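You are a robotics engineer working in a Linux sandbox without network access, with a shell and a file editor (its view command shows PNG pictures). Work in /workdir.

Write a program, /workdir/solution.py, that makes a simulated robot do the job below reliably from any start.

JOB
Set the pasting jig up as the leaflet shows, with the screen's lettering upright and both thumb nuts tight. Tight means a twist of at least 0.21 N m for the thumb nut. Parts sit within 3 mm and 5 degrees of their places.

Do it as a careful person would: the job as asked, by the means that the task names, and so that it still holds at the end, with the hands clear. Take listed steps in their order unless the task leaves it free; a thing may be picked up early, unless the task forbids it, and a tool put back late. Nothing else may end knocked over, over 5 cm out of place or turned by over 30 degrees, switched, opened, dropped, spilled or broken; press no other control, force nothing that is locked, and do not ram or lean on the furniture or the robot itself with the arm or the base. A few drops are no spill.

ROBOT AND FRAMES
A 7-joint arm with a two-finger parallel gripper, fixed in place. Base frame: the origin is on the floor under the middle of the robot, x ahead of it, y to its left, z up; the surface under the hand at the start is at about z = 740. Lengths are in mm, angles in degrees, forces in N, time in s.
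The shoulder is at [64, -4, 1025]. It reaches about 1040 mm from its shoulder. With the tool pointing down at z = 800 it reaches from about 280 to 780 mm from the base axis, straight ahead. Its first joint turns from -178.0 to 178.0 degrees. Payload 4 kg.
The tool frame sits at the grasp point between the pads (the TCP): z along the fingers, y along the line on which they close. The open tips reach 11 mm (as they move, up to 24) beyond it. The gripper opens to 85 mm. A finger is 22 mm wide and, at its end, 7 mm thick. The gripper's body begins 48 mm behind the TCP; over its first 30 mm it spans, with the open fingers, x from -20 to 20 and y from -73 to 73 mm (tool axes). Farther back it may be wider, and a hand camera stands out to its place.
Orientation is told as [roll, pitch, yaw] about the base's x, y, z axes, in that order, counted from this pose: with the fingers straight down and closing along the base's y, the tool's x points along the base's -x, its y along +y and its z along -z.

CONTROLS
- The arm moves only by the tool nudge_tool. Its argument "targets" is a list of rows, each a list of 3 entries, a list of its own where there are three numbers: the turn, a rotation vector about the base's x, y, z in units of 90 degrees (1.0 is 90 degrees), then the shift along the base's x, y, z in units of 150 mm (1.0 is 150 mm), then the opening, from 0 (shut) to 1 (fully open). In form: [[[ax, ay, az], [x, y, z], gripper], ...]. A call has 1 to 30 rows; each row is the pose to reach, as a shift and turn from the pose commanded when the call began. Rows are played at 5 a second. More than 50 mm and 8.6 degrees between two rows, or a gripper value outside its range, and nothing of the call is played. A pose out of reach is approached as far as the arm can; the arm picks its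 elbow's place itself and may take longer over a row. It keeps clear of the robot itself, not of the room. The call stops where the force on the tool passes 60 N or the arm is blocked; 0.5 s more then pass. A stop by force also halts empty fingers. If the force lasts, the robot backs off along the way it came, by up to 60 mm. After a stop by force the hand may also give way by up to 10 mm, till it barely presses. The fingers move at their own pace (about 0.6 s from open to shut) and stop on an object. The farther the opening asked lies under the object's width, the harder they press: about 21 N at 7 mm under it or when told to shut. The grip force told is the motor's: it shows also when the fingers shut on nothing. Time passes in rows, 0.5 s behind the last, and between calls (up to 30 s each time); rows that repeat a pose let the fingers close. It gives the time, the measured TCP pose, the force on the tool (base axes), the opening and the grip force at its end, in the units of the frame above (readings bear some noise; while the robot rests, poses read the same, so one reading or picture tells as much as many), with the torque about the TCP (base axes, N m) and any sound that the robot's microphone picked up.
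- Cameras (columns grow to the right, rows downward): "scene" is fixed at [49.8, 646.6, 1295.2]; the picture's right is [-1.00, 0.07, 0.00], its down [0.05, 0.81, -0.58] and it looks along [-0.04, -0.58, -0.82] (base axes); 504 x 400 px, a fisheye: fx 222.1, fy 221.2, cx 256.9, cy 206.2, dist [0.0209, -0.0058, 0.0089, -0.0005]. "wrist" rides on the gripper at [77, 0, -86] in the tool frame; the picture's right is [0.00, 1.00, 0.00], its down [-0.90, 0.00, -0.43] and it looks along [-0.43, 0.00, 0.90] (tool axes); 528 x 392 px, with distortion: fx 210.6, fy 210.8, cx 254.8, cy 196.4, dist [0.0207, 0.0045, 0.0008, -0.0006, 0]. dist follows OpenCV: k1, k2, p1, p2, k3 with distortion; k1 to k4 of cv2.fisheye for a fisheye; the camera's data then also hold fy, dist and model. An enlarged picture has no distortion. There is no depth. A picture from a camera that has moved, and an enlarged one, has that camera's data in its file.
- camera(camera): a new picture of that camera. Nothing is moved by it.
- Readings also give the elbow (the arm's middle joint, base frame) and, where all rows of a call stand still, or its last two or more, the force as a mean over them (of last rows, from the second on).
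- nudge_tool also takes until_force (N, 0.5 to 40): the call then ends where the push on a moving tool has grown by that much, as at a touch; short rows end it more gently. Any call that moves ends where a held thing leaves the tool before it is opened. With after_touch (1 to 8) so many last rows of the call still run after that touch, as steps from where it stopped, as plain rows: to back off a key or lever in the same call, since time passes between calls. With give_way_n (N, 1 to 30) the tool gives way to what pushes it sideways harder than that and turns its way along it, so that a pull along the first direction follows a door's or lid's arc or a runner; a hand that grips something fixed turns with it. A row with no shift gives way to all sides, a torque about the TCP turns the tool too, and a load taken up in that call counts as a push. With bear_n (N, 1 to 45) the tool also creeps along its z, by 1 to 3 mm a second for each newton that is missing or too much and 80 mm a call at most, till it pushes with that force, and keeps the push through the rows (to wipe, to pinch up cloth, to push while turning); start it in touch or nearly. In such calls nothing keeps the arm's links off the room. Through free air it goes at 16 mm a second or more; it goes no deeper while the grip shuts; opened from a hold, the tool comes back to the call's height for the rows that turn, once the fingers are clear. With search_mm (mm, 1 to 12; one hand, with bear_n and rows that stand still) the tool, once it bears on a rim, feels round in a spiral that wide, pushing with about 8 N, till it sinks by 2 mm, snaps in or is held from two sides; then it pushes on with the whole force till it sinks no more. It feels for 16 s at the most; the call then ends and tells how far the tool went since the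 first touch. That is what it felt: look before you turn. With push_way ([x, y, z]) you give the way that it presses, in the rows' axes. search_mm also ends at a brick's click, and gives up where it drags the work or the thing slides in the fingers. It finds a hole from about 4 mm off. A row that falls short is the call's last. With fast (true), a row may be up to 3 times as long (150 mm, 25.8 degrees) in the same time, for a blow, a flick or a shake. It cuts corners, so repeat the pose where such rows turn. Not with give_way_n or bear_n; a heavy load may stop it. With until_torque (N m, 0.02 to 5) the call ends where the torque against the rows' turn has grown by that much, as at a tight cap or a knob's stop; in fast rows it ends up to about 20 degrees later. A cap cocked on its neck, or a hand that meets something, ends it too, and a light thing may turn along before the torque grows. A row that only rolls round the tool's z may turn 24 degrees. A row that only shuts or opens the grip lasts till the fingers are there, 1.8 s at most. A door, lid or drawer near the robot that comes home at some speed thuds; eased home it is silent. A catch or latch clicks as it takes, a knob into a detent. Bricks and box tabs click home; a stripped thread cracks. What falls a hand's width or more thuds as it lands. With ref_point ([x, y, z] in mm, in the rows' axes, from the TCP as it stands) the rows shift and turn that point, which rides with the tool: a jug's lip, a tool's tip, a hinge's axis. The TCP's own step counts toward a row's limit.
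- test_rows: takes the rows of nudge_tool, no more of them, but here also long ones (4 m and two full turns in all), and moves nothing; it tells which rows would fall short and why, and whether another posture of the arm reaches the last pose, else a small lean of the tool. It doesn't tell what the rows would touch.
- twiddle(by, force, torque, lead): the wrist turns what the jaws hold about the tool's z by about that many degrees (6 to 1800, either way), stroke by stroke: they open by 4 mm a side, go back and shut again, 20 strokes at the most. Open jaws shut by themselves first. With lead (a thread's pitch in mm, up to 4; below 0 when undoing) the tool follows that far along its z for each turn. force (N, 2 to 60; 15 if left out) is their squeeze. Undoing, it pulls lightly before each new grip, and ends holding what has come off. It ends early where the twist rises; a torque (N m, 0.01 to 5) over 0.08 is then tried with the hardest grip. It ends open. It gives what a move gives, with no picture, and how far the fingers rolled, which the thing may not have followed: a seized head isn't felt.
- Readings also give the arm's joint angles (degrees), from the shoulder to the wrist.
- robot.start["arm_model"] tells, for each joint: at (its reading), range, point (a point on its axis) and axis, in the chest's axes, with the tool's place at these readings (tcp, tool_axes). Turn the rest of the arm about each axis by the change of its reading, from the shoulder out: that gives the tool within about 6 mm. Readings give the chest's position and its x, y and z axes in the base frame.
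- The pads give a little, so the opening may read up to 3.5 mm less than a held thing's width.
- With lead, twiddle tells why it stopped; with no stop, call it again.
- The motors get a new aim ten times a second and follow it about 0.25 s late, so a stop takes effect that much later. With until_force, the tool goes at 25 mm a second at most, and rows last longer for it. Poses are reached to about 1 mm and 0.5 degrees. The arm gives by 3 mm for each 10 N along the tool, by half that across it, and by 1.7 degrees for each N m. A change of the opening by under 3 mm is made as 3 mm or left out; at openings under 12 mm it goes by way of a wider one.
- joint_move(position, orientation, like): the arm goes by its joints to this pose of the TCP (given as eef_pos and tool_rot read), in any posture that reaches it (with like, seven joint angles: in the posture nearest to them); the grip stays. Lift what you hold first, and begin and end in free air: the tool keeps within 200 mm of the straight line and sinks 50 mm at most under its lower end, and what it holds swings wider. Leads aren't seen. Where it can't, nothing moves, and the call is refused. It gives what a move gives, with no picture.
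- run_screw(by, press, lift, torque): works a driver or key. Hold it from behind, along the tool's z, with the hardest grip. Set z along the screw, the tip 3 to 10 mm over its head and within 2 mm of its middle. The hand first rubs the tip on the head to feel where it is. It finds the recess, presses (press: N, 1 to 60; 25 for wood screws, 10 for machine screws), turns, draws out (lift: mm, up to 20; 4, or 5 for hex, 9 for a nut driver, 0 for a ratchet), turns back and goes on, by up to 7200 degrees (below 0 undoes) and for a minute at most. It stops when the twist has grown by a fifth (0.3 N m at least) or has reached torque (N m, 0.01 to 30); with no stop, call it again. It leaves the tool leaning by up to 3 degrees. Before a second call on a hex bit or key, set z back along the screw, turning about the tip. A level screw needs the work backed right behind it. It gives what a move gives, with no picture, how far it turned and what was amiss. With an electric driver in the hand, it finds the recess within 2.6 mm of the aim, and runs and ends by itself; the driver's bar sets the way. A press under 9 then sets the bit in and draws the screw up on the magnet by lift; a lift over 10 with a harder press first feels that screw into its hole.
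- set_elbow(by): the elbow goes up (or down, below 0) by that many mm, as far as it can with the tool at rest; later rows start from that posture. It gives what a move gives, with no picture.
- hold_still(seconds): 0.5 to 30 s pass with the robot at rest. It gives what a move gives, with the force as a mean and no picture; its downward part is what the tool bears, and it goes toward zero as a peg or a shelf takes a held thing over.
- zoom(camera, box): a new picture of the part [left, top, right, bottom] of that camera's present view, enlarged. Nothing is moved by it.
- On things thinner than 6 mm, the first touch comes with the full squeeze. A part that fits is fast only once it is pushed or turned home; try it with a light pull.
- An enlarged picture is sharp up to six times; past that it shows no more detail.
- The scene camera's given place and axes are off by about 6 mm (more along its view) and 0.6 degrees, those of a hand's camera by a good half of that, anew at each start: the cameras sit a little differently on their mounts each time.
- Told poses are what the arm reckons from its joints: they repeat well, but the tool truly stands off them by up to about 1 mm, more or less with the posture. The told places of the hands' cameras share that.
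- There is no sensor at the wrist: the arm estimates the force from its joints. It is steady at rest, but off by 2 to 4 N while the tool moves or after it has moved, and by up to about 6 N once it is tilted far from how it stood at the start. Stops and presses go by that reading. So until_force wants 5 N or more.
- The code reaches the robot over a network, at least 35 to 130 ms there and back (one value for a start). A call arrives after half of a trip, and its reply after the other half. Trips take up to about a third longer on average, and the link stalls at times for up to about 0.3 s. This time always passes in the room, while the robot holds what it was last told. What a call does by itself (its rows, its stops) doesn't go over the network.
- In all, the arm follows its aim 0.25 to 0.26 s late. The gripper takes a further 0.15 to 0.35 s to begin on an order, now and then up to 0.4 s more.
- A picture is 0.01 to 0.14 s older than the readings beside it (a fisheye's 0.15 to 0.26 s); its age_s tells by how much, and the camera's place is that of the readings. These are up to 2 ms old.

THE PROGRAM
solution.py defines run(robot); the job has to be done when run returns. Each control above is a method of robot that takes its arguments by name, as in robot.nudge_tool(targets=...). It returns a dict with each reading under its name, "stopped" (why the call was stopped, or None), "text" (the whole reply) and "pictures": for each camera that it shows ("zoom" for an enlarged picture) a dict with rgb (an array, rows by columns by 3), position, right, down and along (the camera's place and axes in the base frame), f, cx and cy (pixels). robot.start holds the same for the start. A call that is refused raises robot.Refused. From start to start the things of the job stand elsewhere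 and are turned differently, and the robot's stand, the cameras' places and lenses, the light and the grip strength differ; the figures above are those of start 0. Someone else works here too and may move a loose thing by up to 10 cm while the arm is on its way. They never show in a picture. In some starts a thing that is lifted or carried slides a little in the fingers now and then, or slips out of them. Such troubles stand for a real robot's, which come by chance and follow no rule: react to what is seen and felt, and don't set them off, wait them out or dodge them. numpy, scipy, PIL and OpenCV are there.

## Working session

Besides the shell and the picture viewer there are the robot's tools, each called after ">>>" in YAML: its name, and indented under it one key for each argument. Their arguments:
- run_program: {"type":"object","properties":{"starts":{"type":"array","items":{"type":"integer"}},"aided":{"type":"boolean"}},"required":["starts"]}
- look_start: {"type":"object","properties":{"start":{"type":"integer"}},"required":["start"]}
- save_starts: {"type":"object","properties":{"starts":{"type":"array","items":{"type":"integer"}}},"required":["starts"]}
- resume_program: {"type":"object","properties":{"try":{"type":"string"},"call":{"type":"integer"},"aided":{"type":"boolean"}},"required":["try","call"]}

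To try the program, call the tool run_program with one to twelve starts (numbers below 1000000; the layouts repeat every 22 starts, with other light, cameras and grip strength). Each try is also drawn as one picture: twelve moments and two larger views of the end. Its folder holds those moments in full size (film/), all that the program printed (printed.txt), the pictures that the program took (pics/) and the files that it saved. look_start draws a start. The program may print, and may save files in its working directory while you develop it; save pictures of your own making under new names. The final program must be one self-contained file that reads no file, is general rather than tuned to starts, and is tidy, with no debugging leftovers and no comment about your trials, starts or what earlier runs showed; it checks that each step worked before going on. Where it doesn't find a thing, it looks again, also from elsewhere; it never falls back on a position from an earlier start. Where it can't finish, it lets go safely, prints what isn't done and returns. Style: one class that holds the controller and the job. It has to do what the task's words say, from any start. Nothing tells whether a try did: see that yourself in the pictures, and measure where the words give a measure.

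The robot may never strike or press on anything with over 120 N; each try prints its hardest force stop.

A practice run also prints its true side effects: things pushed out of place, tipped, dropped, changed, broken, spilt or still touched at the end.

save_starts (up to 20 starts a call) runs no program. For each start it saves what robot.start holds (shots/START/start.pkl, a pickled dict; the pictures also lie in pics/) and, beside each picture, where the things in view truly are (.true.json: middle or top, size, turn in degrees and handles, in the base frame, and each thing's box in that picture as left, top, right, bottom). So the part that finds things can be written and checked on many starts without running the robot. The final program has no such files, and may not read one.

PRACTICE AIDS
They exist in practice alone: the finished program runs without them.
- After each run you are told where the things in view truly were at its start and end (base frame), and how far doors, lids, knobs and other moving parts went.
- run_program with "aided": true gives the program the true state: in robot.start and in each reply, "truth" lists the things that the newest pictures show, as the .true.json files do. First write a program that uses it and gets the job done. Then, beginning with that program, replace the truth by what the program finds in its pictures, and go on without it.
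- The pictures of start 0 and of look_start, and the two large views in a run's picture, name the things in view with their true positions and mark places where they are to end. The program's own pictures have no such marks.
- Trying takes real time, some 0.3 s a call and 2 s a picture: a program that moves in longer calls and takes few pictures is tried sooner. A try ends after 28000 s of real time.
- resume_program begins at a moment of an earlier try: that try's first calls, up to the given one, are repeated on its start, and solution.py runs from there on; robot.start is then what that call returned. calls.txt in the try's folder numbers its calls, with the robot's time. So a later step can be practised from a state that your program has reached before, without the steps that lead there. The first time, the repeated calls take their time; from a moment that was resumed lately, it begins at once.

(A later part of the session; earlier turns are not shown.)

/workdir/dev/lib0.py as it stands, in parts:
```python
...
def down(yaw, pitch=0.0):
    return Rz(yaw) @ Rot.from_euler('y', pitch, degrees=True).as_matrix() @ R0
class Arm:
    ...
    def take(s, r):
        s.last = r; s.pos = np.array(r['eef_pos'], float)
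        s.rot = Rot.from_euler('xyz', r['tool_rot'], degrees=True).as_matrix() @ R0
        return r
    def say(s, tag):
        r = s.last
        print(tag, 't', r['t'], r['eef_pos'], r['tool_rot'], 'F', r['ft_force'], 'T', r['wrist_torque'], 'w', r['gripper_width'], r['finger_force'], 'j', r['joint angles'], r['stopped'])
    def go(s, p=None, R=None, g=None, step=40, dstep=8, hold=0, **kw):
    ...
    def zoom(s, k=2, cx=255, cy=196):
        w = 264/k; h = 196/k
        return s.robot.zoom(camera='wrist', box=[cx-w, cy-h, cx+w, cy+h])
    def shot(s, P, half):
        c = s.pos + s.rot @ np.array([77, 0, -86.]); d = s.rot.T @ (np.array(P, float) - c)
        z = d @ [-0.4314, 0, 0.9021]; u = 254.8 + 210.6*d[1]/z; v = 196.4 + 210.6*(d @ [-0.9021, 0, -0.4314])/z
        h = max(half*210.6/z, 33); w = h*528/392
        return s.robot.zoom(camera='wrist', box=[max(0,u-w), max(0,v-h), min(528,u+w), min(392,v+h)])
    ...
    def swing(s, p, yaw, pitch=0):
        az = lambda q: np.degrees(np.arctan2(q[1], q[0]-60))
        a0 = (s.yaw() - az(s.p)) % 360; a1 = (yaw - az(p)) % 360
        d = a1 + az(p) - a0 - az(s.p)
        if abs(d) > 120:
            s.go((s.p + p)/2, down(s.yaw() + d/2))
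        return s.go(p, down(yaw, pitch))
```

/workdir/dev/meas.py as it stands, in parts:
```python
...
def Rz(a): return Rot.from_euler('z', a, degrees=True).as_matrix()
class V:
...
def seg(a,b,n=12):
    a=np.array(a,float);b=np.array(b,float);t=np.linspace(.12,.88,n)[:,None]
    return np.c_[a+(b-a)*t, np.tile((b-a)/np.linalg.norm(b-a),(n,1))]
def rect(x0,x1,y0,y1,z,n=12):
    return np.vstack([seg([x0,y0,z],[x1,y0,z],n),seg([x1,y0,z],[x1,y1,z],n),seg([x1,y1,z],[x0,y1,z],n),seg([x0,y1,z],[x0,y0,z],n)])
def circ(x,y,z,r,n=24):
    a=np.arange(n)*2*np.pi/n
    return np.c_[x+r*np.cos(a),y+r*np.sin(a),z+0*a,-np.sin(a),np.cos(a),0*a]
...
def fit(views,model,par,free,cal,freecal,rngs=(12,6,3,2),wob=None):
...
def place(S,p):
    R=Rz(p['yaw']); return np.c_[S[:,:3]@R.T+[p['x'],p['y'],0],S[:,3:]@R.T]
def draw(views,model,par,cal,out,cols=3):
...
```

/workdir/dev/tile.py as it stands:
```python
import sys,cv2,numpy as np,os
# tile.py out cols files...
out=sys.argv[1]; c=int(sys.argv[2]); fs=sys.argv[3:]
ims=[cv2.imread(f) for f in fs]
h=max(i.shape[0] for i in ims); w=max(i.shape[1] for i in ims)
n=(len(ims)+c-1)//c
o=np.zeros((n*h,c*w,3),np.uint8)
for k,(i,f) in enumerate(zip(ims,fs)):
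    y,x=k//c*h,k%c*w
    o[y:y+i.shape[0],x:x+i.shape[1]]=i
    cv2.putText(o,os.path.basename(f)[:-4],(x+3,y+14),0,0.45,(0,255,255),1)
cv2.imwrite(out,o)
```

View /workdir/view/z.png

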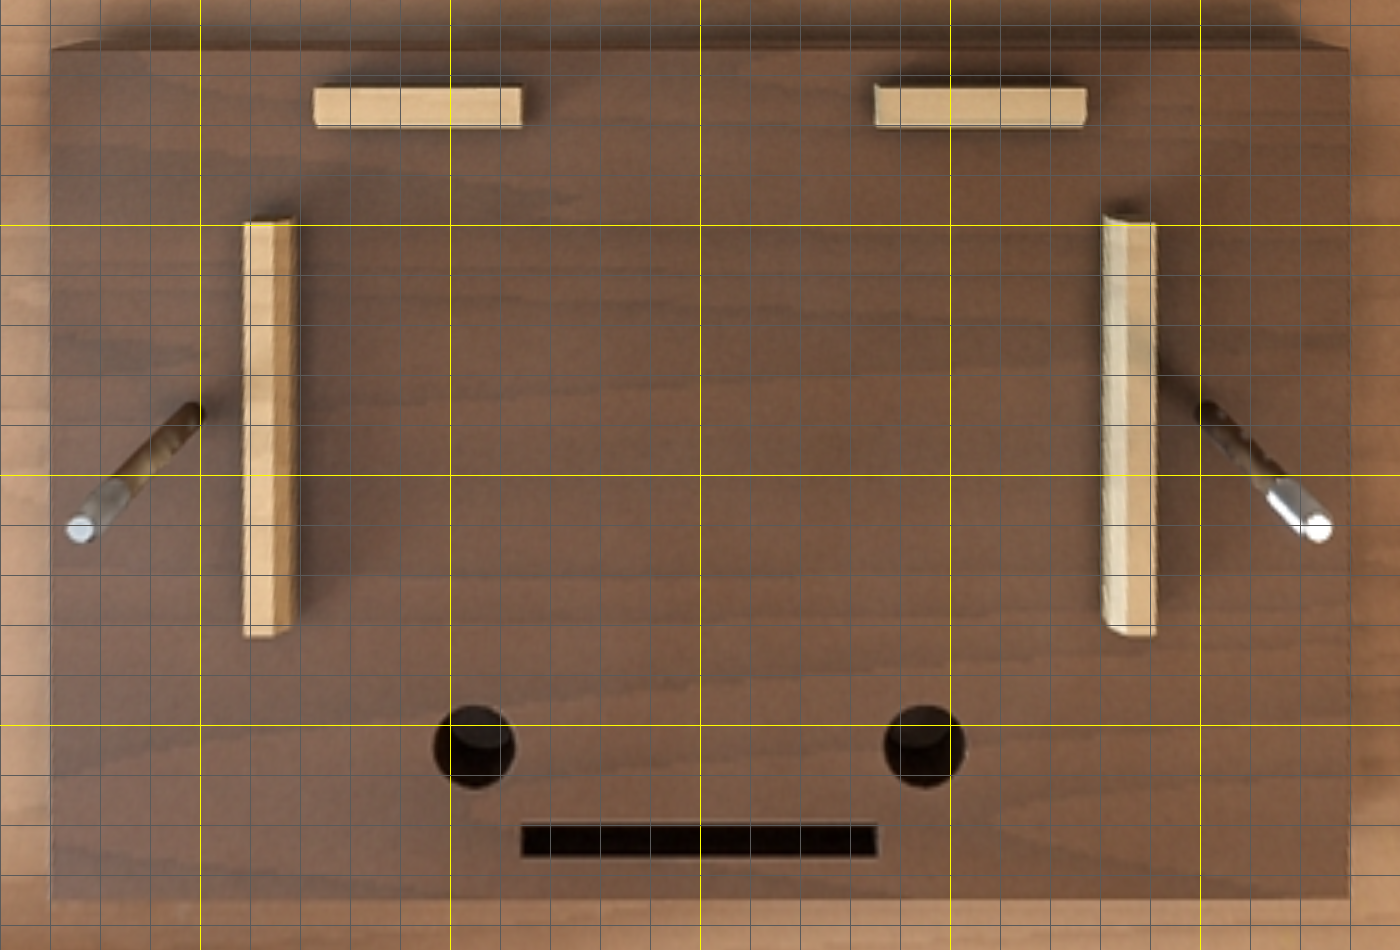

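```bash
cd /workdir; cat > dev/m2.py <<'EOF'
from meas import *
import pickle
np.set_printoptions(suppress=True,linewidth=160)
views=[V(f) for f in sorted(glob.glob('../runs/007_start21/pics/*zoom.png'))]
def sil(x,y,r,z0,z1,c,p,n=8):
    cl=Rz(p['yaw']).T@(c-[p['x'],p['y'],0]); d=cl[:2]-[x,y]; D=np.linalg.norm(d); d/=D; t=np.array([-d[1],d[0]])
    k=r/D; out=[]
    for s in(1,-1):
        q=np.array([x,y])+r*(d*k+s*t*np.sqrt(1-k*k)); out.append(seg([*q,z0],[*q,z1],n))
    return np.vstack(out)
def low(p,c):
    cl=Rz(p['yaw']).T@(c-[p['x'],p['y'],0]); L,W=130,85; out=[]
    far=np.array([0,0,1e4,0,0,0])
    for a,b,vis in (([-L,-W],[L,-W],cl[1]<-W),([-L,W],[L,W],cl[1]>W),([L,-W],[L,W],cl[0]>L),([-L,-W],[-L,W],cl[0]<-L)):
        out.append(seg([*a,740],[*b,740],25)+(0 if vis else 1)*np.array([3000,0,0,0,0,0]))
    return np.vstack(out)
def m0(p,c):
    z=p['z']; S=[rect(-p['L'],p['L'],-p['W'],p['W'],z,25),circ(-p['hx'],p['hy'],z,p['hr']),circ(p['hx'],p['hy'],z,p['hr']),rect(-p['sx'],p['sx'],p['sy']-p['sw'],p['sy']+p['sw'],z)]
    for s in (1,-1):
        S+=[circ(s*p['bx'],p['by'],p['bz'],p['br']),sil(s*p['bx'],p['by'],p['tr'],p['bz']-12,p['bz']-1,c,p),sil(s*p['bx'],p['by'],p['kr'],z+2,p['bz']-16,c,p)]
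        S+=[seg([s*p['fi'],-28,z],[s*p['fi'],50,z]),seg([s*p['fo'],-28,z+p['fh']],[s*p['fo'],50,z+p['fh']]),seg([s*p['fc'],-28,z+p['fh']],[s*p['fc'],50,z+p['fh']])]
        S+=[seg([s*85,p['f0'],z+p['fh']],[s*88,p['f0'],z+p['fh']],3),seg([s*85,p['f1'],z+p['fh']],[s*88,p['f1'],z+p['fh']],3)]
        S+=[seg([s*36,p['ro'],z+p['fh']],[s*74,p['ro'],z+p['fh']]),seg([s*p['r0'],74,z+p['fh']],[s*p['r0'],77,z+p['fh']],3),seg([s*p['r1'],74,z+p['fh']],[s*p['r1'],77,z+p['fh']],3)]
    return place(np.vstack(S),p)
par=dict(x=465.5,y=389,yaw=-45,z=758,L=130,W=85,hx=45,hy=-54.3,hr=8.3,sx=35.8,sy=-73.1,sw=3.3,bx=101,by=12.5,bz=814,br=2.5,tr=3,kr=2.5,fi=80.6,fo=88.6,fc=83.5,fh=8,f0=-28,f1=52,ro=78.5,r0=35,r1=75)
cal=np.r_[-.6,-2.3,6.3,-.3,.07,.18,0]
views=[v for v in views]
par,cal=fit(views,m0,par,['x','y','yaw'],cal,[0,1,2,3,4,5],(8,5))
fr=[k for k in par if k not in('z','L','W')]
par,cal=fit(views,m0,par,fr,cal,[0,1,2,3,4,5],(6,4,3,2))
print({k:float(round(v,2)) for k,v in par.items()})
draw([views[i] for i in (0,1,2,5,13,17)],m0,par,cal,'../view/z.png')
EOF
cd dev; time python3 m2.py | tail -2 | sed 's/np.float64//g'
```

```text
n 4147 med 0.223 {'x': (465.51), 'y': (388.97), 'yaw': (-44.91), 'hx': (45.09), 'hy': (-54.33), 'hr': (8.29), 'sx': (35.81), 'sy': (-73.14), 'sw': (3.28), 'bx': (101.65), 'by': (12.05), 'bz': (812.09), 'br': (1.97), 'tr': (2.97), 'kr': (2.79), 'fi': (80.68), 'fo': (88.92), 'fc': (83.19), 'fh': (7.83), 'f0': (-28.22), 'f1': (52.15), 'ro': (78.37), 'r0': (35.04), 'r1': (75.29)} cal [-0.5  -2.12  6.3  -0.29  0.06  0.12  0.  ]
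{'x': 465.51, 'y': 388.97, 'yaw': -44.91, 'z': 758.0, 'L': 130.0, 'W': 85.0, 'hx': 45.09, 'hy': -54.33, 'hr': 8.29, 'sx': 35.81, 'sy': -73.14, 'sw': 3.28, 'bx': 101.65, 'by': 12.05, 'bz': 812.09, 'br': 1.97, 'tr': 2.97, 'kr': 2.79, 'fi': 80.68, 'fo': 88.92, 'fc': 83.19, 'fh': 7.83, 'f0': -28.22, 'f1': 52.15, 'ro': 78.37, 'r0': 35.04, 'r1': 75.29}
real	0m19.437s
user	0m22.673s
sys	0m0.064s
```

View /workdir/view/z.png

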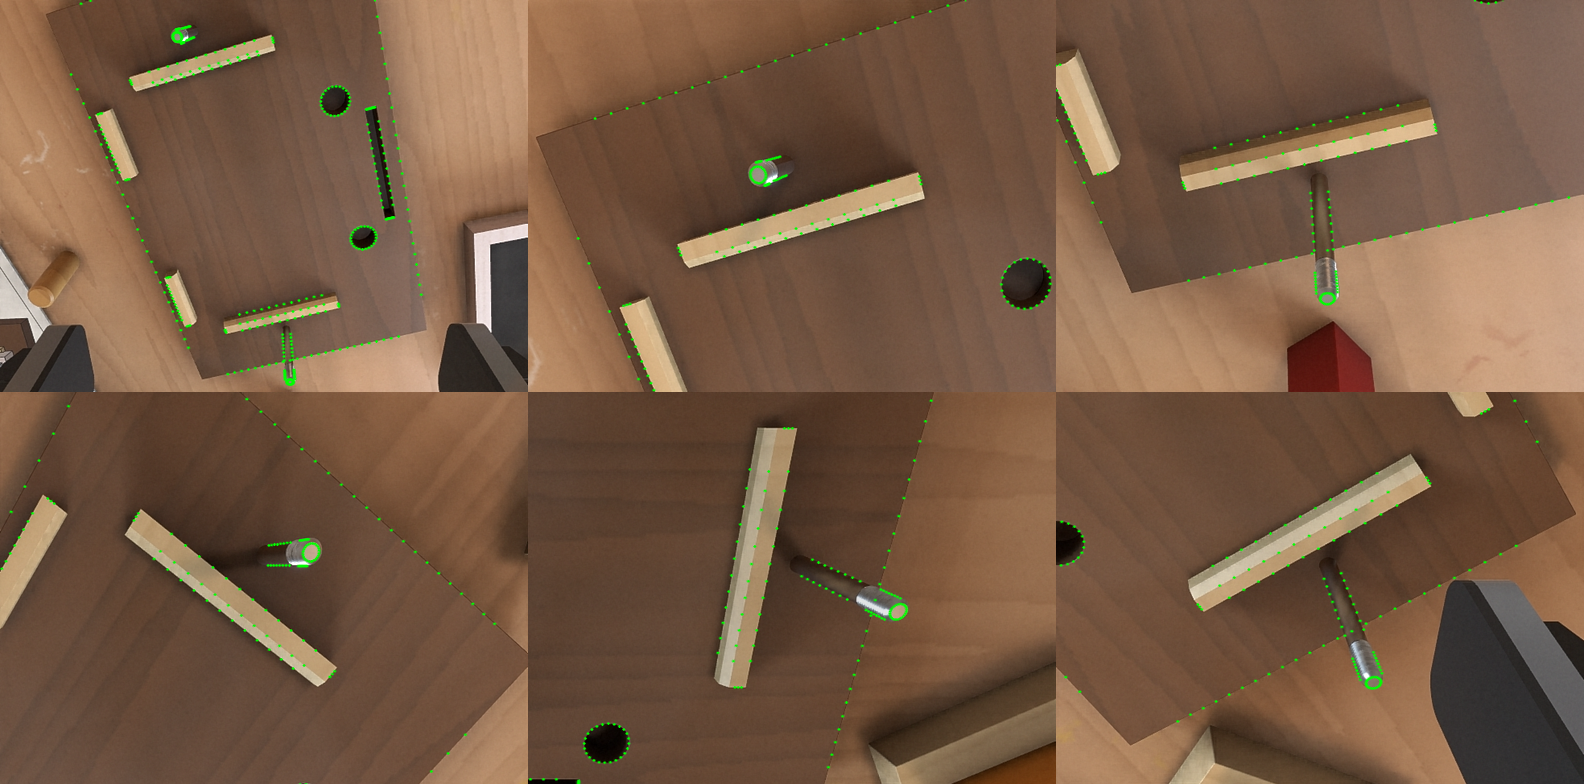

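```bash
cd /workdir; cat > dev/m3.py <<'EOF'
from meas import *
np.set_printoptions(suppress=True,linewidth=160,legacy='1.25')
fs=sorted(glob.glob('../runs/006_start2/pics/*zoom.png'))
allv=[V(f) for f in fs]
def loc(c,p): return Rz(p['yaw']).T@(c-[p['x'],p['y'],0])
HID=np.array([3000,0,0,0,0,0])
def sides(x0,x1,y0,y1,z,cl,inward=False,n=12):
    out=[]
    for a,b,vis in (([x0,y0],[x1,y0],cl[1]<y0),([x0,y1],[x1,y1],cl[1]>y1),([x1,y0],[x1,y1],cl[0]>x1),([x0,y0],[x0,y1],cl[0]<x0)):
        out.append(seg([*a,z],[*b,z],n)+(0 if vis!=inward else 1)*HID)
    return np.vstack(out)
def tray(p,c):
    cl=loc(c,p)
    return place(np.vstack([rect(-p['L'],p['L'],-p['W'],p['W'],p['z']),rect(-p['l'],p['l'],-p['w'],p['w'],p['z']),sides(-p['L'],p['L'],-p['W'],p['W'],740,cl),sides(-p['l'],p['l'],-p['w'],p['w'],p['zf'],cl,True)]),p)
cal=np.zeros(6)
P={}
def both(p,c): return np.vstack([tray({k[2:]:v for k,v in p.items() if k[:2]==t},c) for t in ('a_','b_')])
par={**{'a_'+k:v for k,v in dict(x=507,y=-61,yaw=-179,z=768,L=69.5,W=47,l=62,w=39.5,zf=742).items()},**{'b_'+k:v for k,v in dict(x=483,y=359,yaw=88,z=760,L=80,W=57.5,l=70,w=47.5,zf=744).items()}}
vs=allv[:3]+allv[9:12]
par,cal=fit(vs,both,par,['a_x','a_y','a_yaw','b_x','b_y','b_yaw'],cal,[0,1,2,3,4,5],(10,8,5))
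par,cal=fit(vs,both,par,[k for k in par if k not in('a_z','b_z','b_L')],cal,[0,1,2,3,4,5],(5,3,2))
ims=[]
draw(vs,both,par,cal,'../view/z.png')
def clamp(p,c):
    cl=loc(c,p);z=782
    return place(np.vstack([rect(p['x0'],p['x1'],-p['w'],p['w'],z),circ(0,0,z,p['r']),sides(p['x0'],p['xp'],-p['w'],p['w'],740,cl),sides(p['xp'],p['x1'],-p['w'],p['w'],p['za'],cl)]),p)
for yaw in (-122,58):
    c=np.array([480,116])-Rz(yaw)[:2,0]*15.5
    par=dict(x=c[0],y=c[1],yaw=yaw,x0=-11,x1=42,xp=11,w=11,r=3.3,za=772)
    par,_=fit(allv[3:6],clamp,par,['x','y','yaw'],cal,[],(25,15,8))
    par,_=fit(allv[3:6],clamp,par,list(par),cal,[],(8,5,3))
    if yaw==-122: draw(allv[3:6],clamp,par,cal,'../view/z1.png')
def peg(p,c): return place(np.vstack([circ(0,0,790,p['r']),circ(0,0,p['zc'],p['R'])]),p)
par=dict(x=495,y=210,yaw=0,r=6.6,R=8,zc=788.6)
par,_=fit(allv[6:9],peg,par,['x','y'],cal,[],(15,8,4))
par,_=fit(allv[6:9],peg,par,['x','y','r','R','zc'],cal,[],(4,3,2))
draw(allv[6:9],peg,par,cal,'../view/z2.png')
def nut(p,c):
    a=np.radians(np.arange(11)*36); q=np.c_[p['R']*np.cos(a),p['R']*np.sin(a),756+0*a]
    return place(np.vstack([circ(0,0,756,p['r'])]+[seg(q[i],q[i+1],4) for i in range(10)]),p)
par=dict(x=610,y=21,yaw=-101,r=3.3,R=14.6)
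par,_=fit(allv[12:15],nut,par,['x','y','yaw'],cal,[],(15,8,4))
par,_=fit(allv[12:15],nut,par,list(par),cal,[],(4,3,2))
draw(allv[12:15],nut,par,cal,'../view/z3.png')
def sq(p,c):
    cl=loc(c,p)
    return place(np.vstack([rect(-p['L'],p['L'],-p['W'],p['W'],759),rect(-p['l'],p['l'],-p['w'],p['w'],759),sides(-35,35,-4.5,4.5,p['zg'],cl),rect(-35,35,-4.5,4.5,p['zt'])]),p)
par=dict(x=684,y=-18,yaw=-86,L=45,W=22,l=36,w=3.5,zg=787,zt=800)
par,_=fit(allv[15:18],sq,par,['x','y','yaw'],cal,[],(12,8))
par,_=fit(allv[15:18],sq,par,list(par),cal,[],(6,4,3))
draw(allv[15:18],sq,par,cal,'../view/z4.png')
cv2.imwrite('../view/z.png',np.vstack([cv2.imread(f'../view/z{i}.png') for i in (1,2,4)]))
EOF
cd dev; time python3 m3.py | sed 's/np.float64//g'
```

```text
n 639 med 0.906 {'a_x': 503.08, 'a_y': -61.67, 'a_yaw': -181.89, 'b_x': 478.92, 'b_y': 357.39, 'b_yaw': 84.78} cal [ 8.53 -2.66  3.49  0.5  -2.64  1.96]
n 726 med 0.166 {'a_x': 506.64, 'a_y': -59.76, 'a_yaw': -178.82, 'a_L': 69.22, 'a_W': 46.76, 'a_l': 62.16, 'a_w': 39.66, 'a_zf': 742.2, 'b_x': 482.07, 'b_y': 359.93, 'b_yaw': 87.59, 'b_W': 57.24, 'b_l': 69.85, 'b_w': 47.26, 'b_zf': 744.17} cal [-2.74 -2.72  9.39 -0.08 -0.07  0.18]
n 305 med 1.54 {'x': 487.9, 'y': 130.19, 'yaw': -123.13} cal [-2.74 -2.72  9.39 -0.08 -0.07  0.18]
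n 257 med 0.397 {'x': 487.19, 'y': 129.58, 'yaw': -122.88, 'x0': -11.89, 'x1': 40.36, 'xp': 10.76, 'w': 10.88, 'r': 3.57, 'za': 772.93} cal [-2.74 -2.72  9.39 -0.08 -0.07  0.18]
n 170 med 1.573 {'x': 470.95, 'y': 104.82, 'yaw': 55.74} cal [-2.74 -2.72  9.39 -0.08 -0.07  0.18]
n 136 med 0.419 {'x': 496.91, 'y': 144.35, 'yaw': 57.24, 'x0': -58.18, 'x1': -5.71, 'xp': -36.12, 'w': 10.69, 'r': 3.3, 'za': 772.57} cal [-2.74 -2.72  9.39 -0.08 -0.07  0.18]
n 123 med 0.674 {'x': 494.24, 'y': 211.76} cal [-2.74 -2.72  9.39 -0.08 -0.07  0.18]
n 101 med 0.424 {'x': 494.26, 'y': 211.82, 'r': 6.57, 'R': 8.06, 'zc': 788.4} cal [-2.74 -2.72  9.39 -0.08 -0.07  0.18]
n 157 med 0.743 {'x': 609.75, 'y': 21.81, 'yaw': -97.21} cal [-2.74 -2.72  9.39 -0.08 -0.07  0.18]
n 151 med 0.355 {'x': 609.75, 'y': 21.81, 'yaw': -83.2, 'r': 3.3, 'R': 14.53} cal [-2.74 -2.72  9.39 -0.08 -0.07  0.18]
n 390 med 0.901 {'x': 683.27, 'y': -17.04, 'yaw': -86.61} cal [-2.74 -2.72  9.39 -0.08 -0.07  0.18]
n 322 med 0.366 {'x': 683.31, 'y': -17.14, 'yaw': -86.57, 'L': 44.82, 'W': 21.99, 'l': 36.23, 'w': 3.61, 'zg': 788.69, 'zt': 799.57} cal [-2.74 -2.72  9.39 -0.08 -0.07  0.18]
real	0m5.484s
user	0m7.075s
sys	0m0.068s
```

View /workdir/view/z.png

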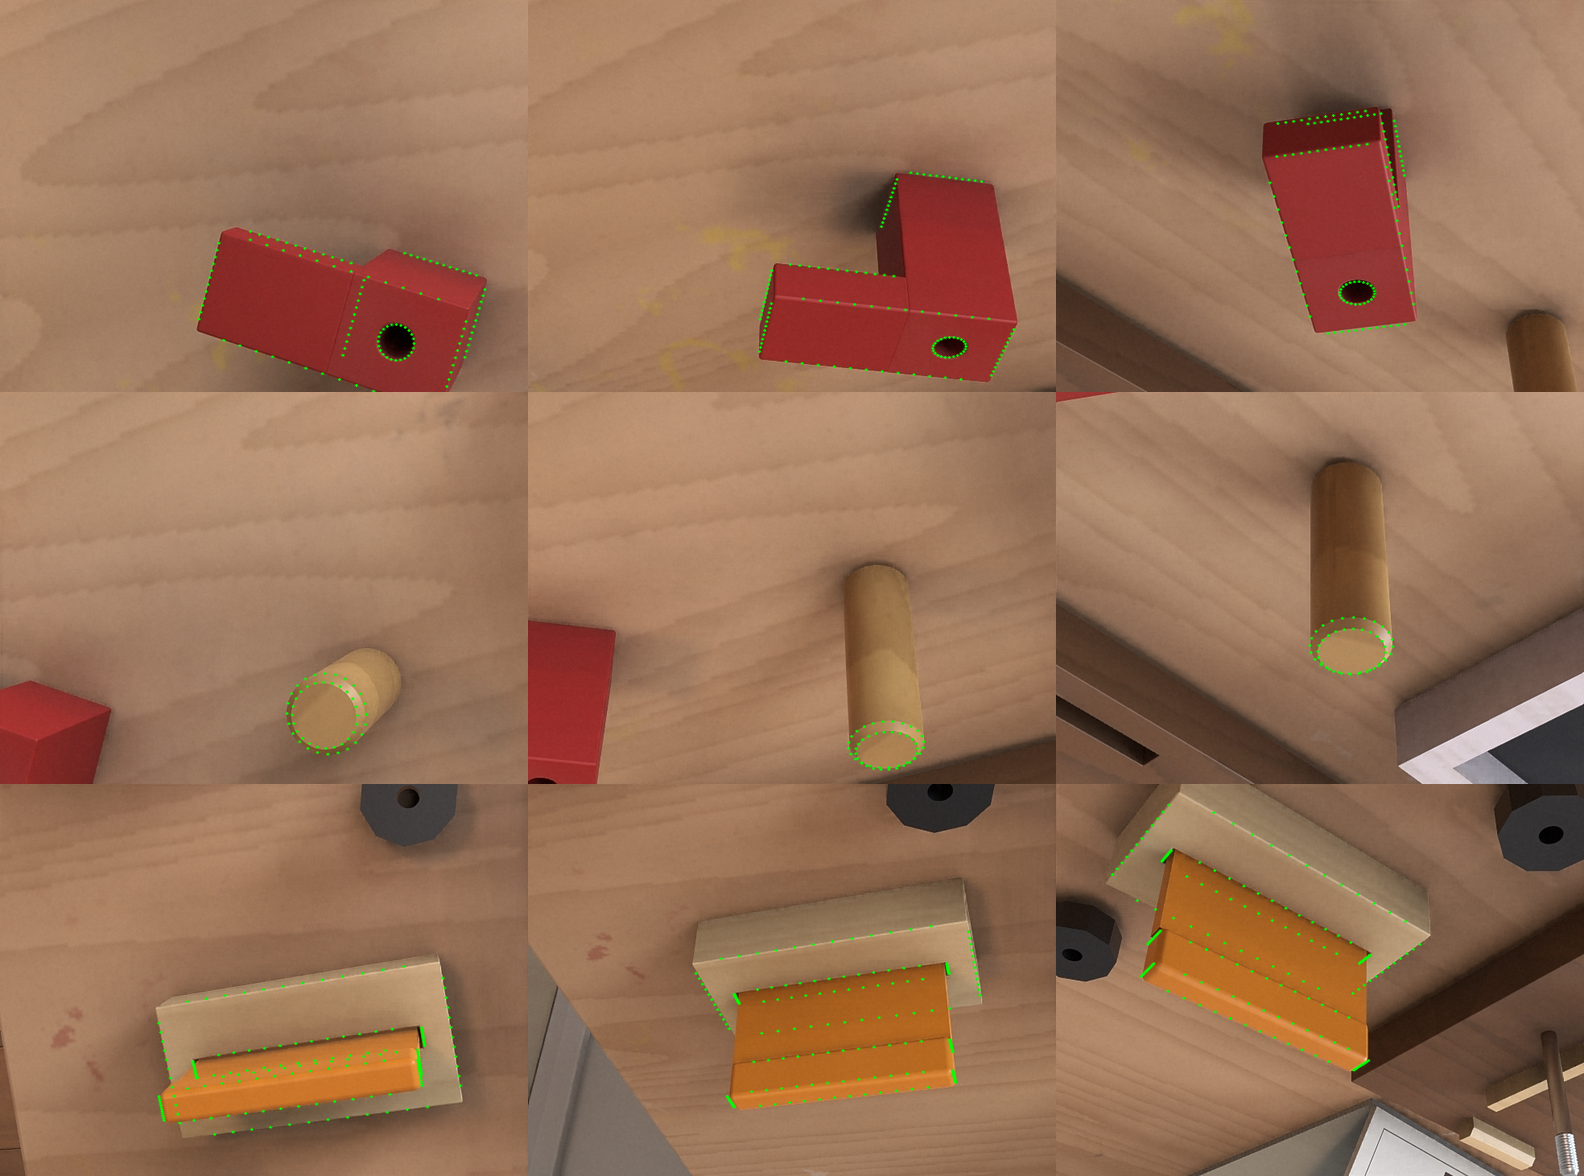

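```bash
cd /workdir; cat >> dev/lib0.py <<'EOF'
    def fine(s, p, R=None, n=2):
        R = s.R if R is None else R
        for k in range(n):
            d = np.array(p) - s.pos; w = Rot.from_matrix(R @ s.rot.T).as_rotvec(degrees=True)
            s.take(s.robot.nudge_tool(targets=[[list(w/90), list(d/150), s.g]]*2)); s.say(' fine %s' % np.round(np.array(p)-s.pos,2))
        s.p = s.pos.copy(); s.R = s.rot.copy()
    def grip(s, mm):
        s.g = mm/85; s.take(s.robot.nudge_tool(targets=[[[0,0,0],[0,0,0],s.g]])); s.say('grip')
    def do(s, name, **kw):
        r = s.take(getattr(s.robot, name)(**kw)); s.p = s.pos.copy(); s.R = s.rot.copy()
        print(name, kw.keys(), '|'.join(l for l in r['text'].split('\n') if not l.startswith(('chest','elbow'))))
        return r
EOF
cat dev/lib0.py > solution.py; cat >> solution.py <<'EOF'
def run(robot):
    a = Arm(robot)
    J = np.array([465.5,389,740.]); RJ = Rz(-44.95)
    stud = J + RJ @ [-101.65,12,0]
    hole = np.array([338,553,740.]) - Rz(158)[:,0]*14.4 + [-1,0,0]
    a.swing(hole+[0,0,160], 158+180-360, 0); a.grip(45); a.say('above')
    a.go(hole+[0,0,40]); a.fine(hole+[0,0,40], down(-22), 3); a.shot(a.pos,50)
    a.grip(0); a.shot(a.pos,50)
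    a.go(a.p+[0,0,100]); a.shot(a.pos,50)
    a.swing(stud+[0,0,140], 135.05); a.go(stud+[0,0,74+40+3]); a.fine(stud+[0,0,74+40+3], down(135.05), 3); a.shot(a.pos-[0,0,25],50)
    for d in (0.2,0.2,0.2,-0.2,-0.2,-0.2):
        a.take(robot.nudge_tool(targets=[[[0,0,0],[d/150,0,0],a.g]])); a.say('step')
    a.do('hold_still',seconds=1)
    a.do('nudge_tool',targets=[[[0,0,0],[0,0,-k*6/150],a.g] for k in range(1,11)],until_force=8)
    a.shot(a.pos-[0,0,25],50)
    a.do('nudge_tool',targets=[[[0,0,0],[0,0,0],a.g]]*10,bear_n=10,search_mm=4)
    a.shot(a.pos-[0,0,25],50)
    a.grip(45); a.go(a.p+[0,0,100]); a.shot(stud+[0,0,60],50)
    nut = np.array([286.5,234,740.])
    a.swing(nut+[0,0,150], -98-90); a.go(nut+[0,0,26]); a.fine(nut+[0,0,26],n=1); a.shot(a.pos,50); a.grip(0); a.shot(a.pos,50)
    a.go(a.p+[0,0,130]); a.swing(stud+[0,0,150], 135.05); a.go(stud+[0,0,74+26+3]); a.fine(stud+[0,0,74+26+3], down(135.05), 2); a.shot(a.pos-[0,0,25],40)
    a.do('nudge_tool',targets=[[[0,0,0],[0,0,-k*2/150],a.g] for k in range(1,11)],until_force=5)
    a.shot(a.pos-[0,0,20],40)
EOF
```

```text
(no output)
```

>>> run_program:
  starts: [21]

```text
start 21: the program ran to its end; ended at 53 s after 46 calls; force stops 0; side effects: jig is still touched; picture: runs/008_start21/film.png
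truly, at the start (base frame, mm): pasting jig middle [467.0, 389.0, 777.0], turned -45.0 degrees; small chalkboard middle [239.0, 366.0, 750.0], turned -48.0 degrees; framed screen middle [483.0, 109.0, 754.0], turned -39.0 degrees; toe clamp middle [220.0, 626.0, 761.0], turned -108.0 degrees; stop peg middle [339.0, 632.0, 765.0], turned -1.0 degrees; toe clamp middle [338.0, 553.0, 761.0], turned 158.0 degrees; stop peg middle [560.0, 506.0, 765.0], turned 159.0 degrees; orange squeegee middle [568.0, 200.0, 773.0], turned -15.0 degrees; thumb nut middle [697.0, 236.0, 748.0], turned 89.0 degrees; thumb nut middle [287.0, 234.0, 748.0], turned -98.0 degrees
truly, at the end (base frame, mm): pasting jig middle [467.0, 389.0, 777.0], turned -45.0 degrees; small chalkboard middle [239.0, 366.0, 750.0], turned -48.0 degrees; toe clamp middle [220.0, 626.0, 761.0], turned -108.0 degrees; stop peg middle [339.0, 632.0, 765.0], turned -1.0 degrees; toe clamp middle [413.0, 459.0, 781.0], turned -45.0 degrees; stop peg middle [560.0, 506.0, 765.0], turned 159.0 degrees; thumb nut middle [374.0, 227.0, 748.0], turned -97.0 degrees; leaflet middle [678.0, 580.0, 873.0], turned -41.0 degrees; squeegee holder middle [568.0, 200.0, 749.0], turned -15.0 degrees
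orque: [-0.13, -0.19, 0.01]|gripper_width: 22.1|finger_force: 21.1|joint angles: [77.6, 52.9, 49.3, 73.8, -40.0, 70.3, -72.0]
nudge_tool dict_keys(['targets', 'until_force']) t: 27.5|eef_pos: [401.8, 469.7, 854.1]|tool_rot: [-0.3, 0.0, 135.0]|ft_force: [-2.4, -0.3, 2.7]|wrist_torque: [-0.19, -0.4, -0.03]|gripper_width: 22.1|finger_force: 20.6|joint angles: [77.5, 53.1, 49.0, 73.9, -40.0, 70.0, -72.0]|joints allow a turn about the tool's z of: [110.0, -310.0]|stopped in row 3: the force on the tool changed by as much as was asked; the commanded pose now lies on the row's line, as far along as the tool got
nudge_tool dict_keys(['targets', 'bear_n', 'search_mm']) t: 34.5|eef_pos: [403.8, 468.2, 799.7]|tool_rot: [-0.5, -0.3, 135.1]|ft_force: [-1.5, 0.0, 0.9]|mean force: [-1.88, 0.13, 5.94]|wrist_torque: [-0.06, -0.29, 0.02]|gripper_width: 22.1|finger_force: 20.3|joint angles: [76.1, 56.6, 45.6, 76.9, -42.3, 63.3, -69.8]|joints allow a turn about the tool's z of: [120.0, -310.0]|the tool went since the first touch: [1.8, -1.4, -54.4]|stopped in row 10: it sank and bears again, or is held from two sides; the commanded pose is now the measured one
grip t 35.5 [403.8, 468.2, 799.6] [-0.5, -0.3, 135.1] F [-1.5, 0.2, 0.5] T [-0.05, -0.31, 0.04] w 45.6 0.0 j [76.1, 56.6, 45.6, 76.9, -42.3, 63.3, -69.8] None
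 fine [ 0.  -0.3 -0.9] t 42.7 [286.5, 234.3, 766.9] [-0.1, -0.1, 172.1] F [-1.2, 0.3, 0.8] T [-0.01, -0.26, -0.08] w 45.6 0.0 j [66.4, 35.4, 28.1, 130.0, -43.0, 23.8, -10.3] None
grip t 44.5 [286.5, 234.3, 766.9] [-0.1, -0.1, 172.1] F [-1.3, 0.4, 0.8] T [-0.03, -0.33, -0.07] w 0.0 16.1 j [66.4, 35.5, 28.1, 129.9, -43.0, 23.8, -10.3] None
 fine [ 0.24 -0.09  0.7 ] t 49.8 [401.8, 469.4, 842.3] [0.3, 0.2, 135.0] F [-1.3, 1.7, 0.7] T [-0.21, -0.25, 0.05] w 0.0 15.8 j [77.1, 54.1, 48.2, 73.9, -40.0, 69.4, -72.2] None
 fine [ 0.64 -0.09 -0.3 ] t 50.8 [401.4, 469.4, 843.3] [-0.2, 0.0, 135.0] F [-0.7, 1.7, 1.4] T [-0.26, -0.26, -0.01] w 0.0 16.0 j [77.2, 53.7, 48.2, 74.5, -40.2, 68.7, -71.8] None
nudge_tool dict_keys(['targets', 'until_force']) t: 52.5|eef_pos: [401.8, 469.2, 837.8]|tool_rot: [-0.1, 0.0, 135.0]|ft_force: [-0.4, 1.0, 2.0]|wrist_torque: [-0.26, -0.16, 0.05]|gripper_width: 0.0|finger_force: 16.1|joint angles: [77.0, 54.1, 47.8, 74.7, -40.3, 68.1, -71.7]|joints allow a turn about the tool's z of: [110.0, -310.0]|stopped in row 6: the force on the tool changed by as much as was asked; the commanded pose now lies on the row's line, as far along as the tool got
```

```bash
cd /workdir; head -20 runs/008_start21/printed.txt | cut -c1-220; python3 dev/tile.py view/z.png 3 $(ls runs/008_start21/pics/*zoom.png | sed -n '1,2p;4,6p;8p')
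```

```text
grip t 3.3 [350.9, 547.5, 899.8] [0.1, 0.1, -21.8] F [-1.0, 1.5, 0.2] T [-0.29, -0.14, -0.11] w 45.2 0.1 j [63.3, 49.1, 3.4, 57.7, -2.7, 73.2, 97.9] None
above t 3.3 [350.9, 547.5, 899.8] [0.1, 0.1, -21.8] F [-1.0, 1.5, 0.2] T [-0.29, -0.14, -0.11] w 45.2 0.1 j [63.3, 49.1, 3.4, 57.7, -2.7, 73.2, 97.9] None
 fine [-0.45  0.91  1.8 ] t 5.4 [350.8, 546.7, 778.2] [0.0, 0.1, -22.3] F [-0.8, 1.7, 1.0] T [-0.05, -0.24, 0.03] w 45.2 0.2 j [63.5, 56.9, 3.5, 65.2, -3.6, 58.0, 98.1] None
 fine [ 0.35  0.51 -0.5 ] t 6.4 [350.0, 547.1, 780.5] [0.1, -0.4, -21.8] F [-0.6, 1.5, 1.3] T [-0.04, -0.09, -0.07] w 45.2 0.1 j [63.9, 56.6, 3.7, 65.3, -3.1, 58.1, 98.0] None
 fine [-0.25 -0.59 -0.2 ] t 7.3 [350.6, 548.2, 780.2] [0.0, 0.1, -21.8] F [-0.7, 1.6, 1.2] T [-0.14, -0.07, 0.05] w 45.2 0.1 j [63.5, 56.8, 3.4, 64.9, -3.4, 58.4, 98.3] None
grip t 8.8 [350.5, 548.2, 780.2] [0.0, 0.1, -22.1] F [-0.9, 1.1, 1.3] T [-0.12, -0.14, 0.07] w 22.1 21.0 j [63.5, 56.8, 3.4, 64.9, -3.5, 58.4, 98.0] None
 fine [0.24 0.41 0.4 ] t 18.2 [401.8, 468.9, 856.6] [-0.2, 0.0, 135.1] F [-0.2, 2.4, 0.5] T [-0.48, -0.16, 0.01] w 22.1 20.9 j [77.1, 52.6, 48.2, 73.7, -39.1, 70.0, -72.5] None
 fine [ 0.04 -0.69 -0.1 ] t 19.2 [402.0, 470.0, 857.1] [0.3, 0.2, 135.1] F [-0.7, 2.4, 0.9] T [-0.6, -0.09, -0.07] w 22.1 20.8 j [76.9, 53.0, 48.2, 72.7, -38.8, 70.9, -73.0] None
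 fine [ 0.34 -0.19  0.1 ] t 20.1 [401.7, 469.5, 856.9] [-0.3, 0.0, 135.1] F [-1.5, 0.4, 0.9] T [-0.1, -0.19, -0.01] w 22.1 21.0 j [77.6, 52.9, 49.3, 73.8, -40.0, 70.3, -72.0] None
step t 21.0 [401.7, 469.3, 856.8] [-0.3, 0.0, 135.0] F [-1.8, 0.4, 1.0] T [-0.12, -0.22, -0.02] w 22.1 20.5 j [77.6, 52.9, 49.3, 73.8, -40.0, 70.3, -72.0] None
step t 21.7 [401.7, 469.3, 856.9] [-0.3, 0.0, 135.0] F [-1.6, 0.4, 0.9] T [-0.11, -0.21, -0.01] w 22.1 21.0 j [77.6, 52.9, 49.3, 73.8, -40.0, 70.3, -72.0] None
step t 22.5 [401.7, 469.3, 856.9] [-0.3, 0.0, 135.0] F [-1.6, 0.6, 1.0] T [-0.16, -0.2, -0.03] w 22.1 21.0 j [77.6, 52.9, 49.3, 73.8, -40.0, 70.3, -72.0] None
step t 23.2 [401.7, 469.3, 856.9] [-0.3, 0.0, 135.0] F [-1.5, 0.4, 1.1] T [-0.13, -0.21, -0.04] w 22.1 21.3 j [77.6, 52.9, 49.3, 73.8, -40.0, 70.3, -72.0] None
step t 24.0 [401.7, 469.3, 856.9] [-0.3, 0.0, 135.0] F [-1.6, 0.4, 1.0] T [-0.1, -0.2, -0.03] w 22.1 21.0 j [77.6, 52.9, 49.3, 73.8, -40.0, 70.3, -72.0] None
step t 24.8 [401.7, 469.3, 856.9] [-0.3, 0.0, 135.1] F [-1.6, 0.4, 0.9] T [-0.1, -0.2, -0.02] w 22.1 20.8 j [77.6, 52.9, 49.3, 73.8, -40.0, 70.3, -72.0] None
hold_still dict_keys(['seconds']) t: 26.3|eef_pos: [401.7, 469.3, 856.9]|tool_rot: [-0.3, 0.0, 135.0]|ft_force: [-1.5, 0.4, 1.2]|mean force: [-1.63, 0.41, 1.01]|wrist_torque: [-0.13, -0.19, 0.01]|gripper_width: 22.1|fing
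nudge_tool dict_keys(['targets', 'until_force']) t: 27.5|eef_pos: [401.8, 469.7, 854.1]|tool_rot: [-0.3, 0.0, 135.0]|ft_force: [-2.4, -0.3, 2.7]|wrist_torque: [-0.19, -0.4, -0.03]|gripper_width: 22.1|finger_force: 20.6|j
nudge_tool dict_keys(['targets', 'bear_n', 'search_mm']) t: 34.5|eef_pos: [403.8, 468.2, 799.7]|tool_rot: [-0.5, -0.3, 135.1]|ft_force: [-1.5, 0.0, 0.9]|mean force: [-1.88, 0.13, 5.94]|wrist_torque: [-0.06, -0.29, 0.02]|
grip t 35.5 [403.8, 468.2, 799.6] [-0.5, -0.3, 135.1] F [-1.5, 0.2, 0.5] T [-0.05, -0.31, 0.04] w 45.6 0.0 j [76.1, 56.6, 45.6, 76.9, -42.3, 63.3, -69.8] None
 fine [ 0.  -0.3 -0.9] t 42.7 [286.5, 234.3, 766.9] [-0.1, -0.1, 172.1] F [-1.2, 0.3, 0.8] T [-0.01, -0.26, -0.08] w 45.6 0.0 j [66.4, 35.4, 28.1, 130.0, -43.0, 23.8, -10.3] None
```

View /workdir/view/z.png

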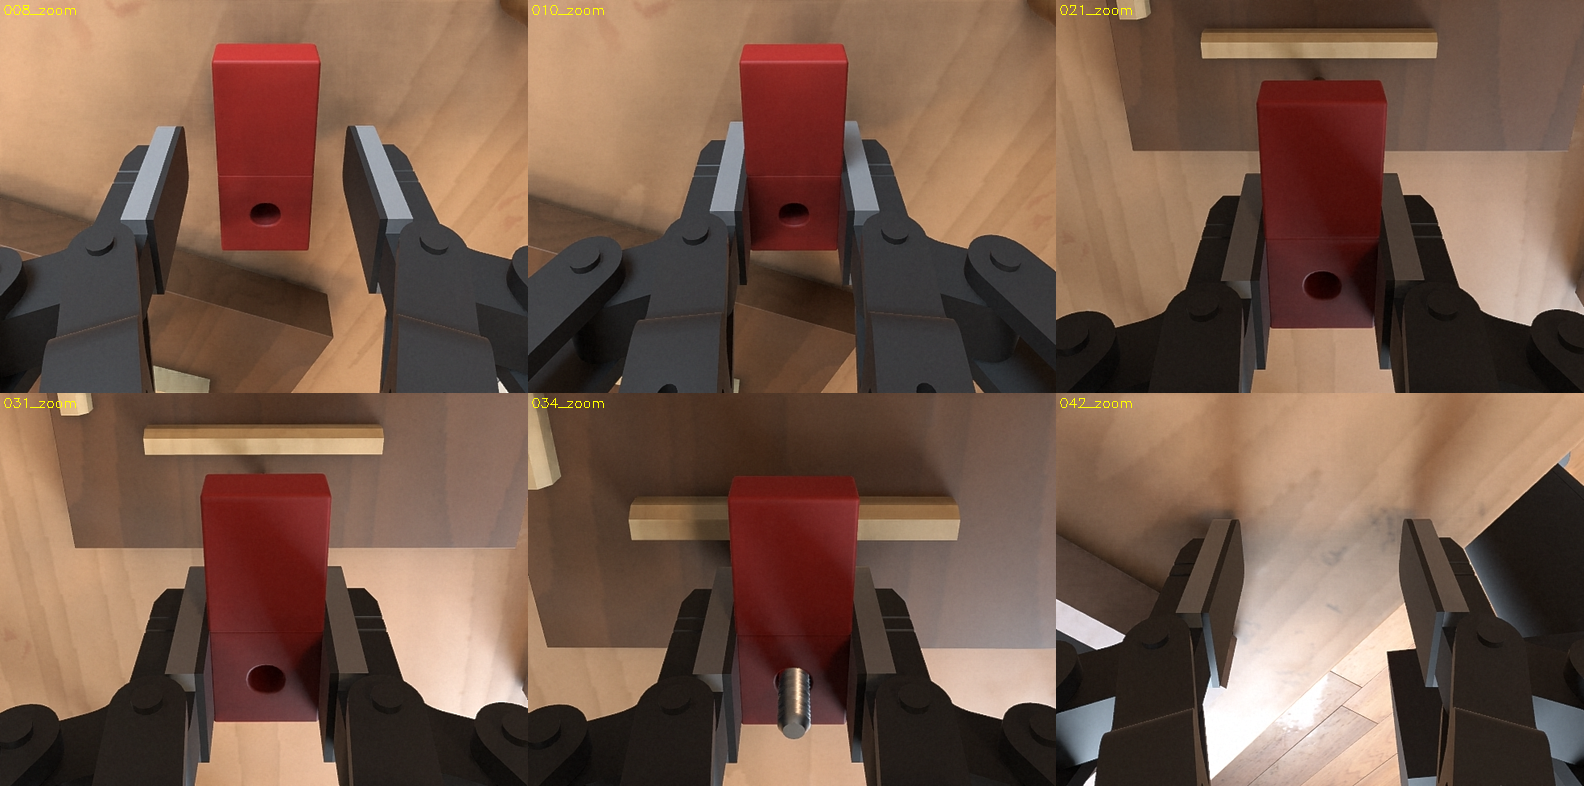

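```bash
cd /workdir; sed -n 30,42p runs/008_start21/calls.txt; cat dev/lib0.py > solution.py; cat >> solution.py <<'EOF'
def run(robot):
    a = Arm(robot); a.g=45/85
    J = np.array([465.5,389,740.]); RJ = Rz(-44.95)
    stud = J + RJ @ [-101.65,12,0]
    nut = np.array([373.3,227,740.])
    a.swing(nut+[0,0,150], -97-90); 
    r=a.shot(nut,100); print([t for t in r['truth'] if t['name']=='thumb nut'])
    a.go(nut+[0,0,27]); a.fine(nut+[0,0,27],n=1); a.shot(a.pos,50); a.grip(0); a.shot(a.pos,50)
    a.go(a.p+[0,0,130]); a.swing(stud+[0,0,150], 135.05); a.go(stud+[0,0,74+27+3]); a.fine(stud+[0,0,74+27+3], down(135.05), 2); a.shot(a.pos-[0,0,25],40)
    a.do('nudge_tool',targets=[[[0,0,0],[0,0,0],a.g]]*5,bear_n=6,search_mm=3)
    a.shot(a.pos-[0,0,20],40)
    r=a.do('twiddle',by=360,lead=1,force=15)
    r=a.shot(a.pos-[0,0,20],40); print([t for t in r['truth'] if t['name']=='thumb nut'])
    r=a.do('twiddle',by=720,lead=1,force=15)
    r=a.shot(a.pos-[0,0,20],40); print([t for t in r['truth'] if t['name']=='thumb nut'])
EOF
```

```text
30 35.5 s nudge_tool
31 37.4 s nudge_tool
32 37.5 s zoom
33 40.4 s nudge_tool
34 41.8 s nudge_tool
35 42.7 s nudge_tool
36 42.8 s zoom
37 44.5 s nudge_tool
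38 44.6 s zoom
39 46.0 s nudge_tool
40 47.9 s nudge_tool
41 48.9 s nudge_tool
42 49.8 s nudge_tool
```

>>> resume_program:
  try: "runs/008_start21"
  call: 33
  aided: true

```text
start 21: the program ran to its end; ended at 74 s after 19 calls; force stops 0; side effects: none; picture: runs/009_start21/film.png
truly, at the start (base frame, mm): pasting jig middle [467.0, 389.0, 777.0], turned -45.0 degrees; small chalkboard middle [239.0, 366.0, 750.0], turned -48.0 degrees; framed screen middle [483.0, 109.0, 754.0], turned -39.0 degrees; toe clamp middle [220.0, 626.0, 761.0], turned -108.0 degrees; stop peg middle [339.0, 632.0, 765.0], turned -1.0 degrees; toe clamp middle [338.0, 553.0, 761.0], turned 158.0 degrees; stop peg middle [560.0, 506.0, 765.0], turned 159.0 degrees; orange squeegee middle [568.0, 200.0, 773.0], turned -15.0 degrees; thumb nut middle [697.0, 236.0, 748.0], turned 89.0 degrees; thumb nut middle [287.0, 234.0, 748.0], turned -98.0 degrees
truly, at the end (base frame, mm): pasting jig middle [467.0, 389.0, 777.0], turned -45.0 degrees; small chalkboard middle [239.0, 366.0, 750.0], turned -48.0 degrees; toe clamp middle [220.0, 626.0, 761.0], turned -108.0 degrees; stop peg middle [339.0, 632.0, 765.0], turned -1.0 degrees; toe clamp middle [413.0, 459.0, 781.0], turned -45.0 degrees; stop peg middle [560.0, 506.0, 765.0], turned 159.0 degrees; orange squeegee middle [568.0, 200.0, 773.0], turned -15.0 degrees; thumb nut middle [287.0, 234.0, 748.0], turned -98.0 degrees; leaflet middle [678.0, 580.0, 873.0], turned -41.0 degrees; squeegee holder middle [568.0, 200.0, 749.0], turned -15.0 degrees
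0, 16.0], 'yaw': -98.0, 'tilt': 0, 'foot_top_z': [740.0, 756.0]}]
 fine [-0.4 -0.6 -0.4] t 44.1 [373.7, 227.6, 767.4] [0.1, 0.0, 173.1] F [-0.8, 0.5, 0.2] T [-0.05, -0.26, 0.07] w 45.6 0.1 j [58.6, 40.1, 32.4, 118.6, -39.9, 32.4, -4.4] None
grip t 45.9 [373.3, 227.8, 767.5] [0.1, 0.0, 173.0] F [-1.2, 0.3, 0.5] T [-0.03, -0.29, -0.03] w 0.0 16.0 j [58.7, 40.1, 32.4, 118.7, -39.9, 32.4, -4.5] None
 fine [ 0.34 -0.39 -0.1 ] t 51.3 [401.7, 469.7, 844.1] [0.1, 0.3, 135.2] F [-0.2, 1.9, 0.4] T [-0.42, 0.04, -0.17] w 0.0 16.2 j [77.2, 54.0, 48.4, 73.8, -40.0, 69.4, -72.0] None
 fine [-0.36 -0.29  0.1 ] t 52.3 [402.4, 469.6, 843.9] [-0.2, -0.4, 135.2] F [-0.3, 2.0, 0.0] T [-0.37, -0.04, -0.09] w 0.0 16.2 j [76.9, 53.7, 48.1, 74.3, -40.4, 68.9, -71.3] None
nudge_tool dict_keys(['targets', 'bear_n', 'search_mm']) t: 69.9|eef_pos: [403.3, 470.9, 837.7]|tool_rot: [-0.1, -0.4, 135.3]|ft_force: [-3.0, 0.4, 6.3]|mean force: [-2.6, 0.47, 5.56]|wrist_torque: [-0.35, -0.14, -0.01]|gripper_width: 0.0|finger_force: 16.1|joint angles: [76.4, 54.2, 47.1, 74.0, -40.2, 68.4, -71.6]|joints allow a turn about the tool's z of: [110.0, -310.0]|the tool went since the first touch: [0.7, 1.1, 0.0]
twiddle dict_keys(['by', 'lead', 'force']) t: 72.0|eef_pos: [403.1, 470.4, 837.8]|tool_rot: [0.1, -0.2, 135.2]|ft_force: [-1.5, 0.4, -0.5]|mean force: [-1.5, 0.82, 1.14]|wrist_torque: [-0.3, -0.1, -0.03]|gripper_width: 0.0|finger_force: 16.4|joint angles: [76.5, 54.2, 47.2, 74.0, -40.0, 68.5, -71.8]|fingers rolled: 0.0|strokes: 0|stopped: the jaws are shut, and hold nothing
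[{'name': 'thumb nut', 'centre': [697.0, 236.0, 748.0], 'size': [29.0, 28.0, 16.0], 'yaw': 89.0, 'tilt': 0, 'foot_top_z': [740.0, 756.0]}, {'name': 'thumb nut', 'centre': [287.0, 234.0, 748.0], 'size': [29.0, 28.0, 16.0], 'yaw': -98.0, 'tilt': 0, 'foot_top_z': [740.0, 756.0]}]
twiddle dict_keys(['by', 'lead', 'force']) t: 74.1|eef_pos: [403.1, 470.5, 837.8]|tool_rot: [0.1, -0.2, 135.2]|ft_force: [-1.5, 0.6, -0.8]|mean force: [-1.44, 0.61, -0.63]|wrist_torque: [-0.3, -0.12, -0.02]|gripper_width: 0.0|finger_force: 15.7|joint angles: [76.5, 54.2, 47.2, 74.0, -40.0, 68.5, -71.8]|fingers rolled: 0.0|strokes: 0|stopped: the jaws are shut, and hold nothing
[{'name': 'thumb nut', 'centre': [697.0, 236.0, 748.0], 'size': [29.0, 28.0, 16.0], 'yaw': 89.0, 'tilt': 0, 'foot_top_z': [740.0, 756.0]}, {'name': 'thumb nut', 'centre': [287.0, 234.0, 748.0], 'size': [29.0, 28.0, 16.0], 'yaw': -98.0, 'tilt': 0, 'foot_top_z': [740.0, 756.0]}]
```

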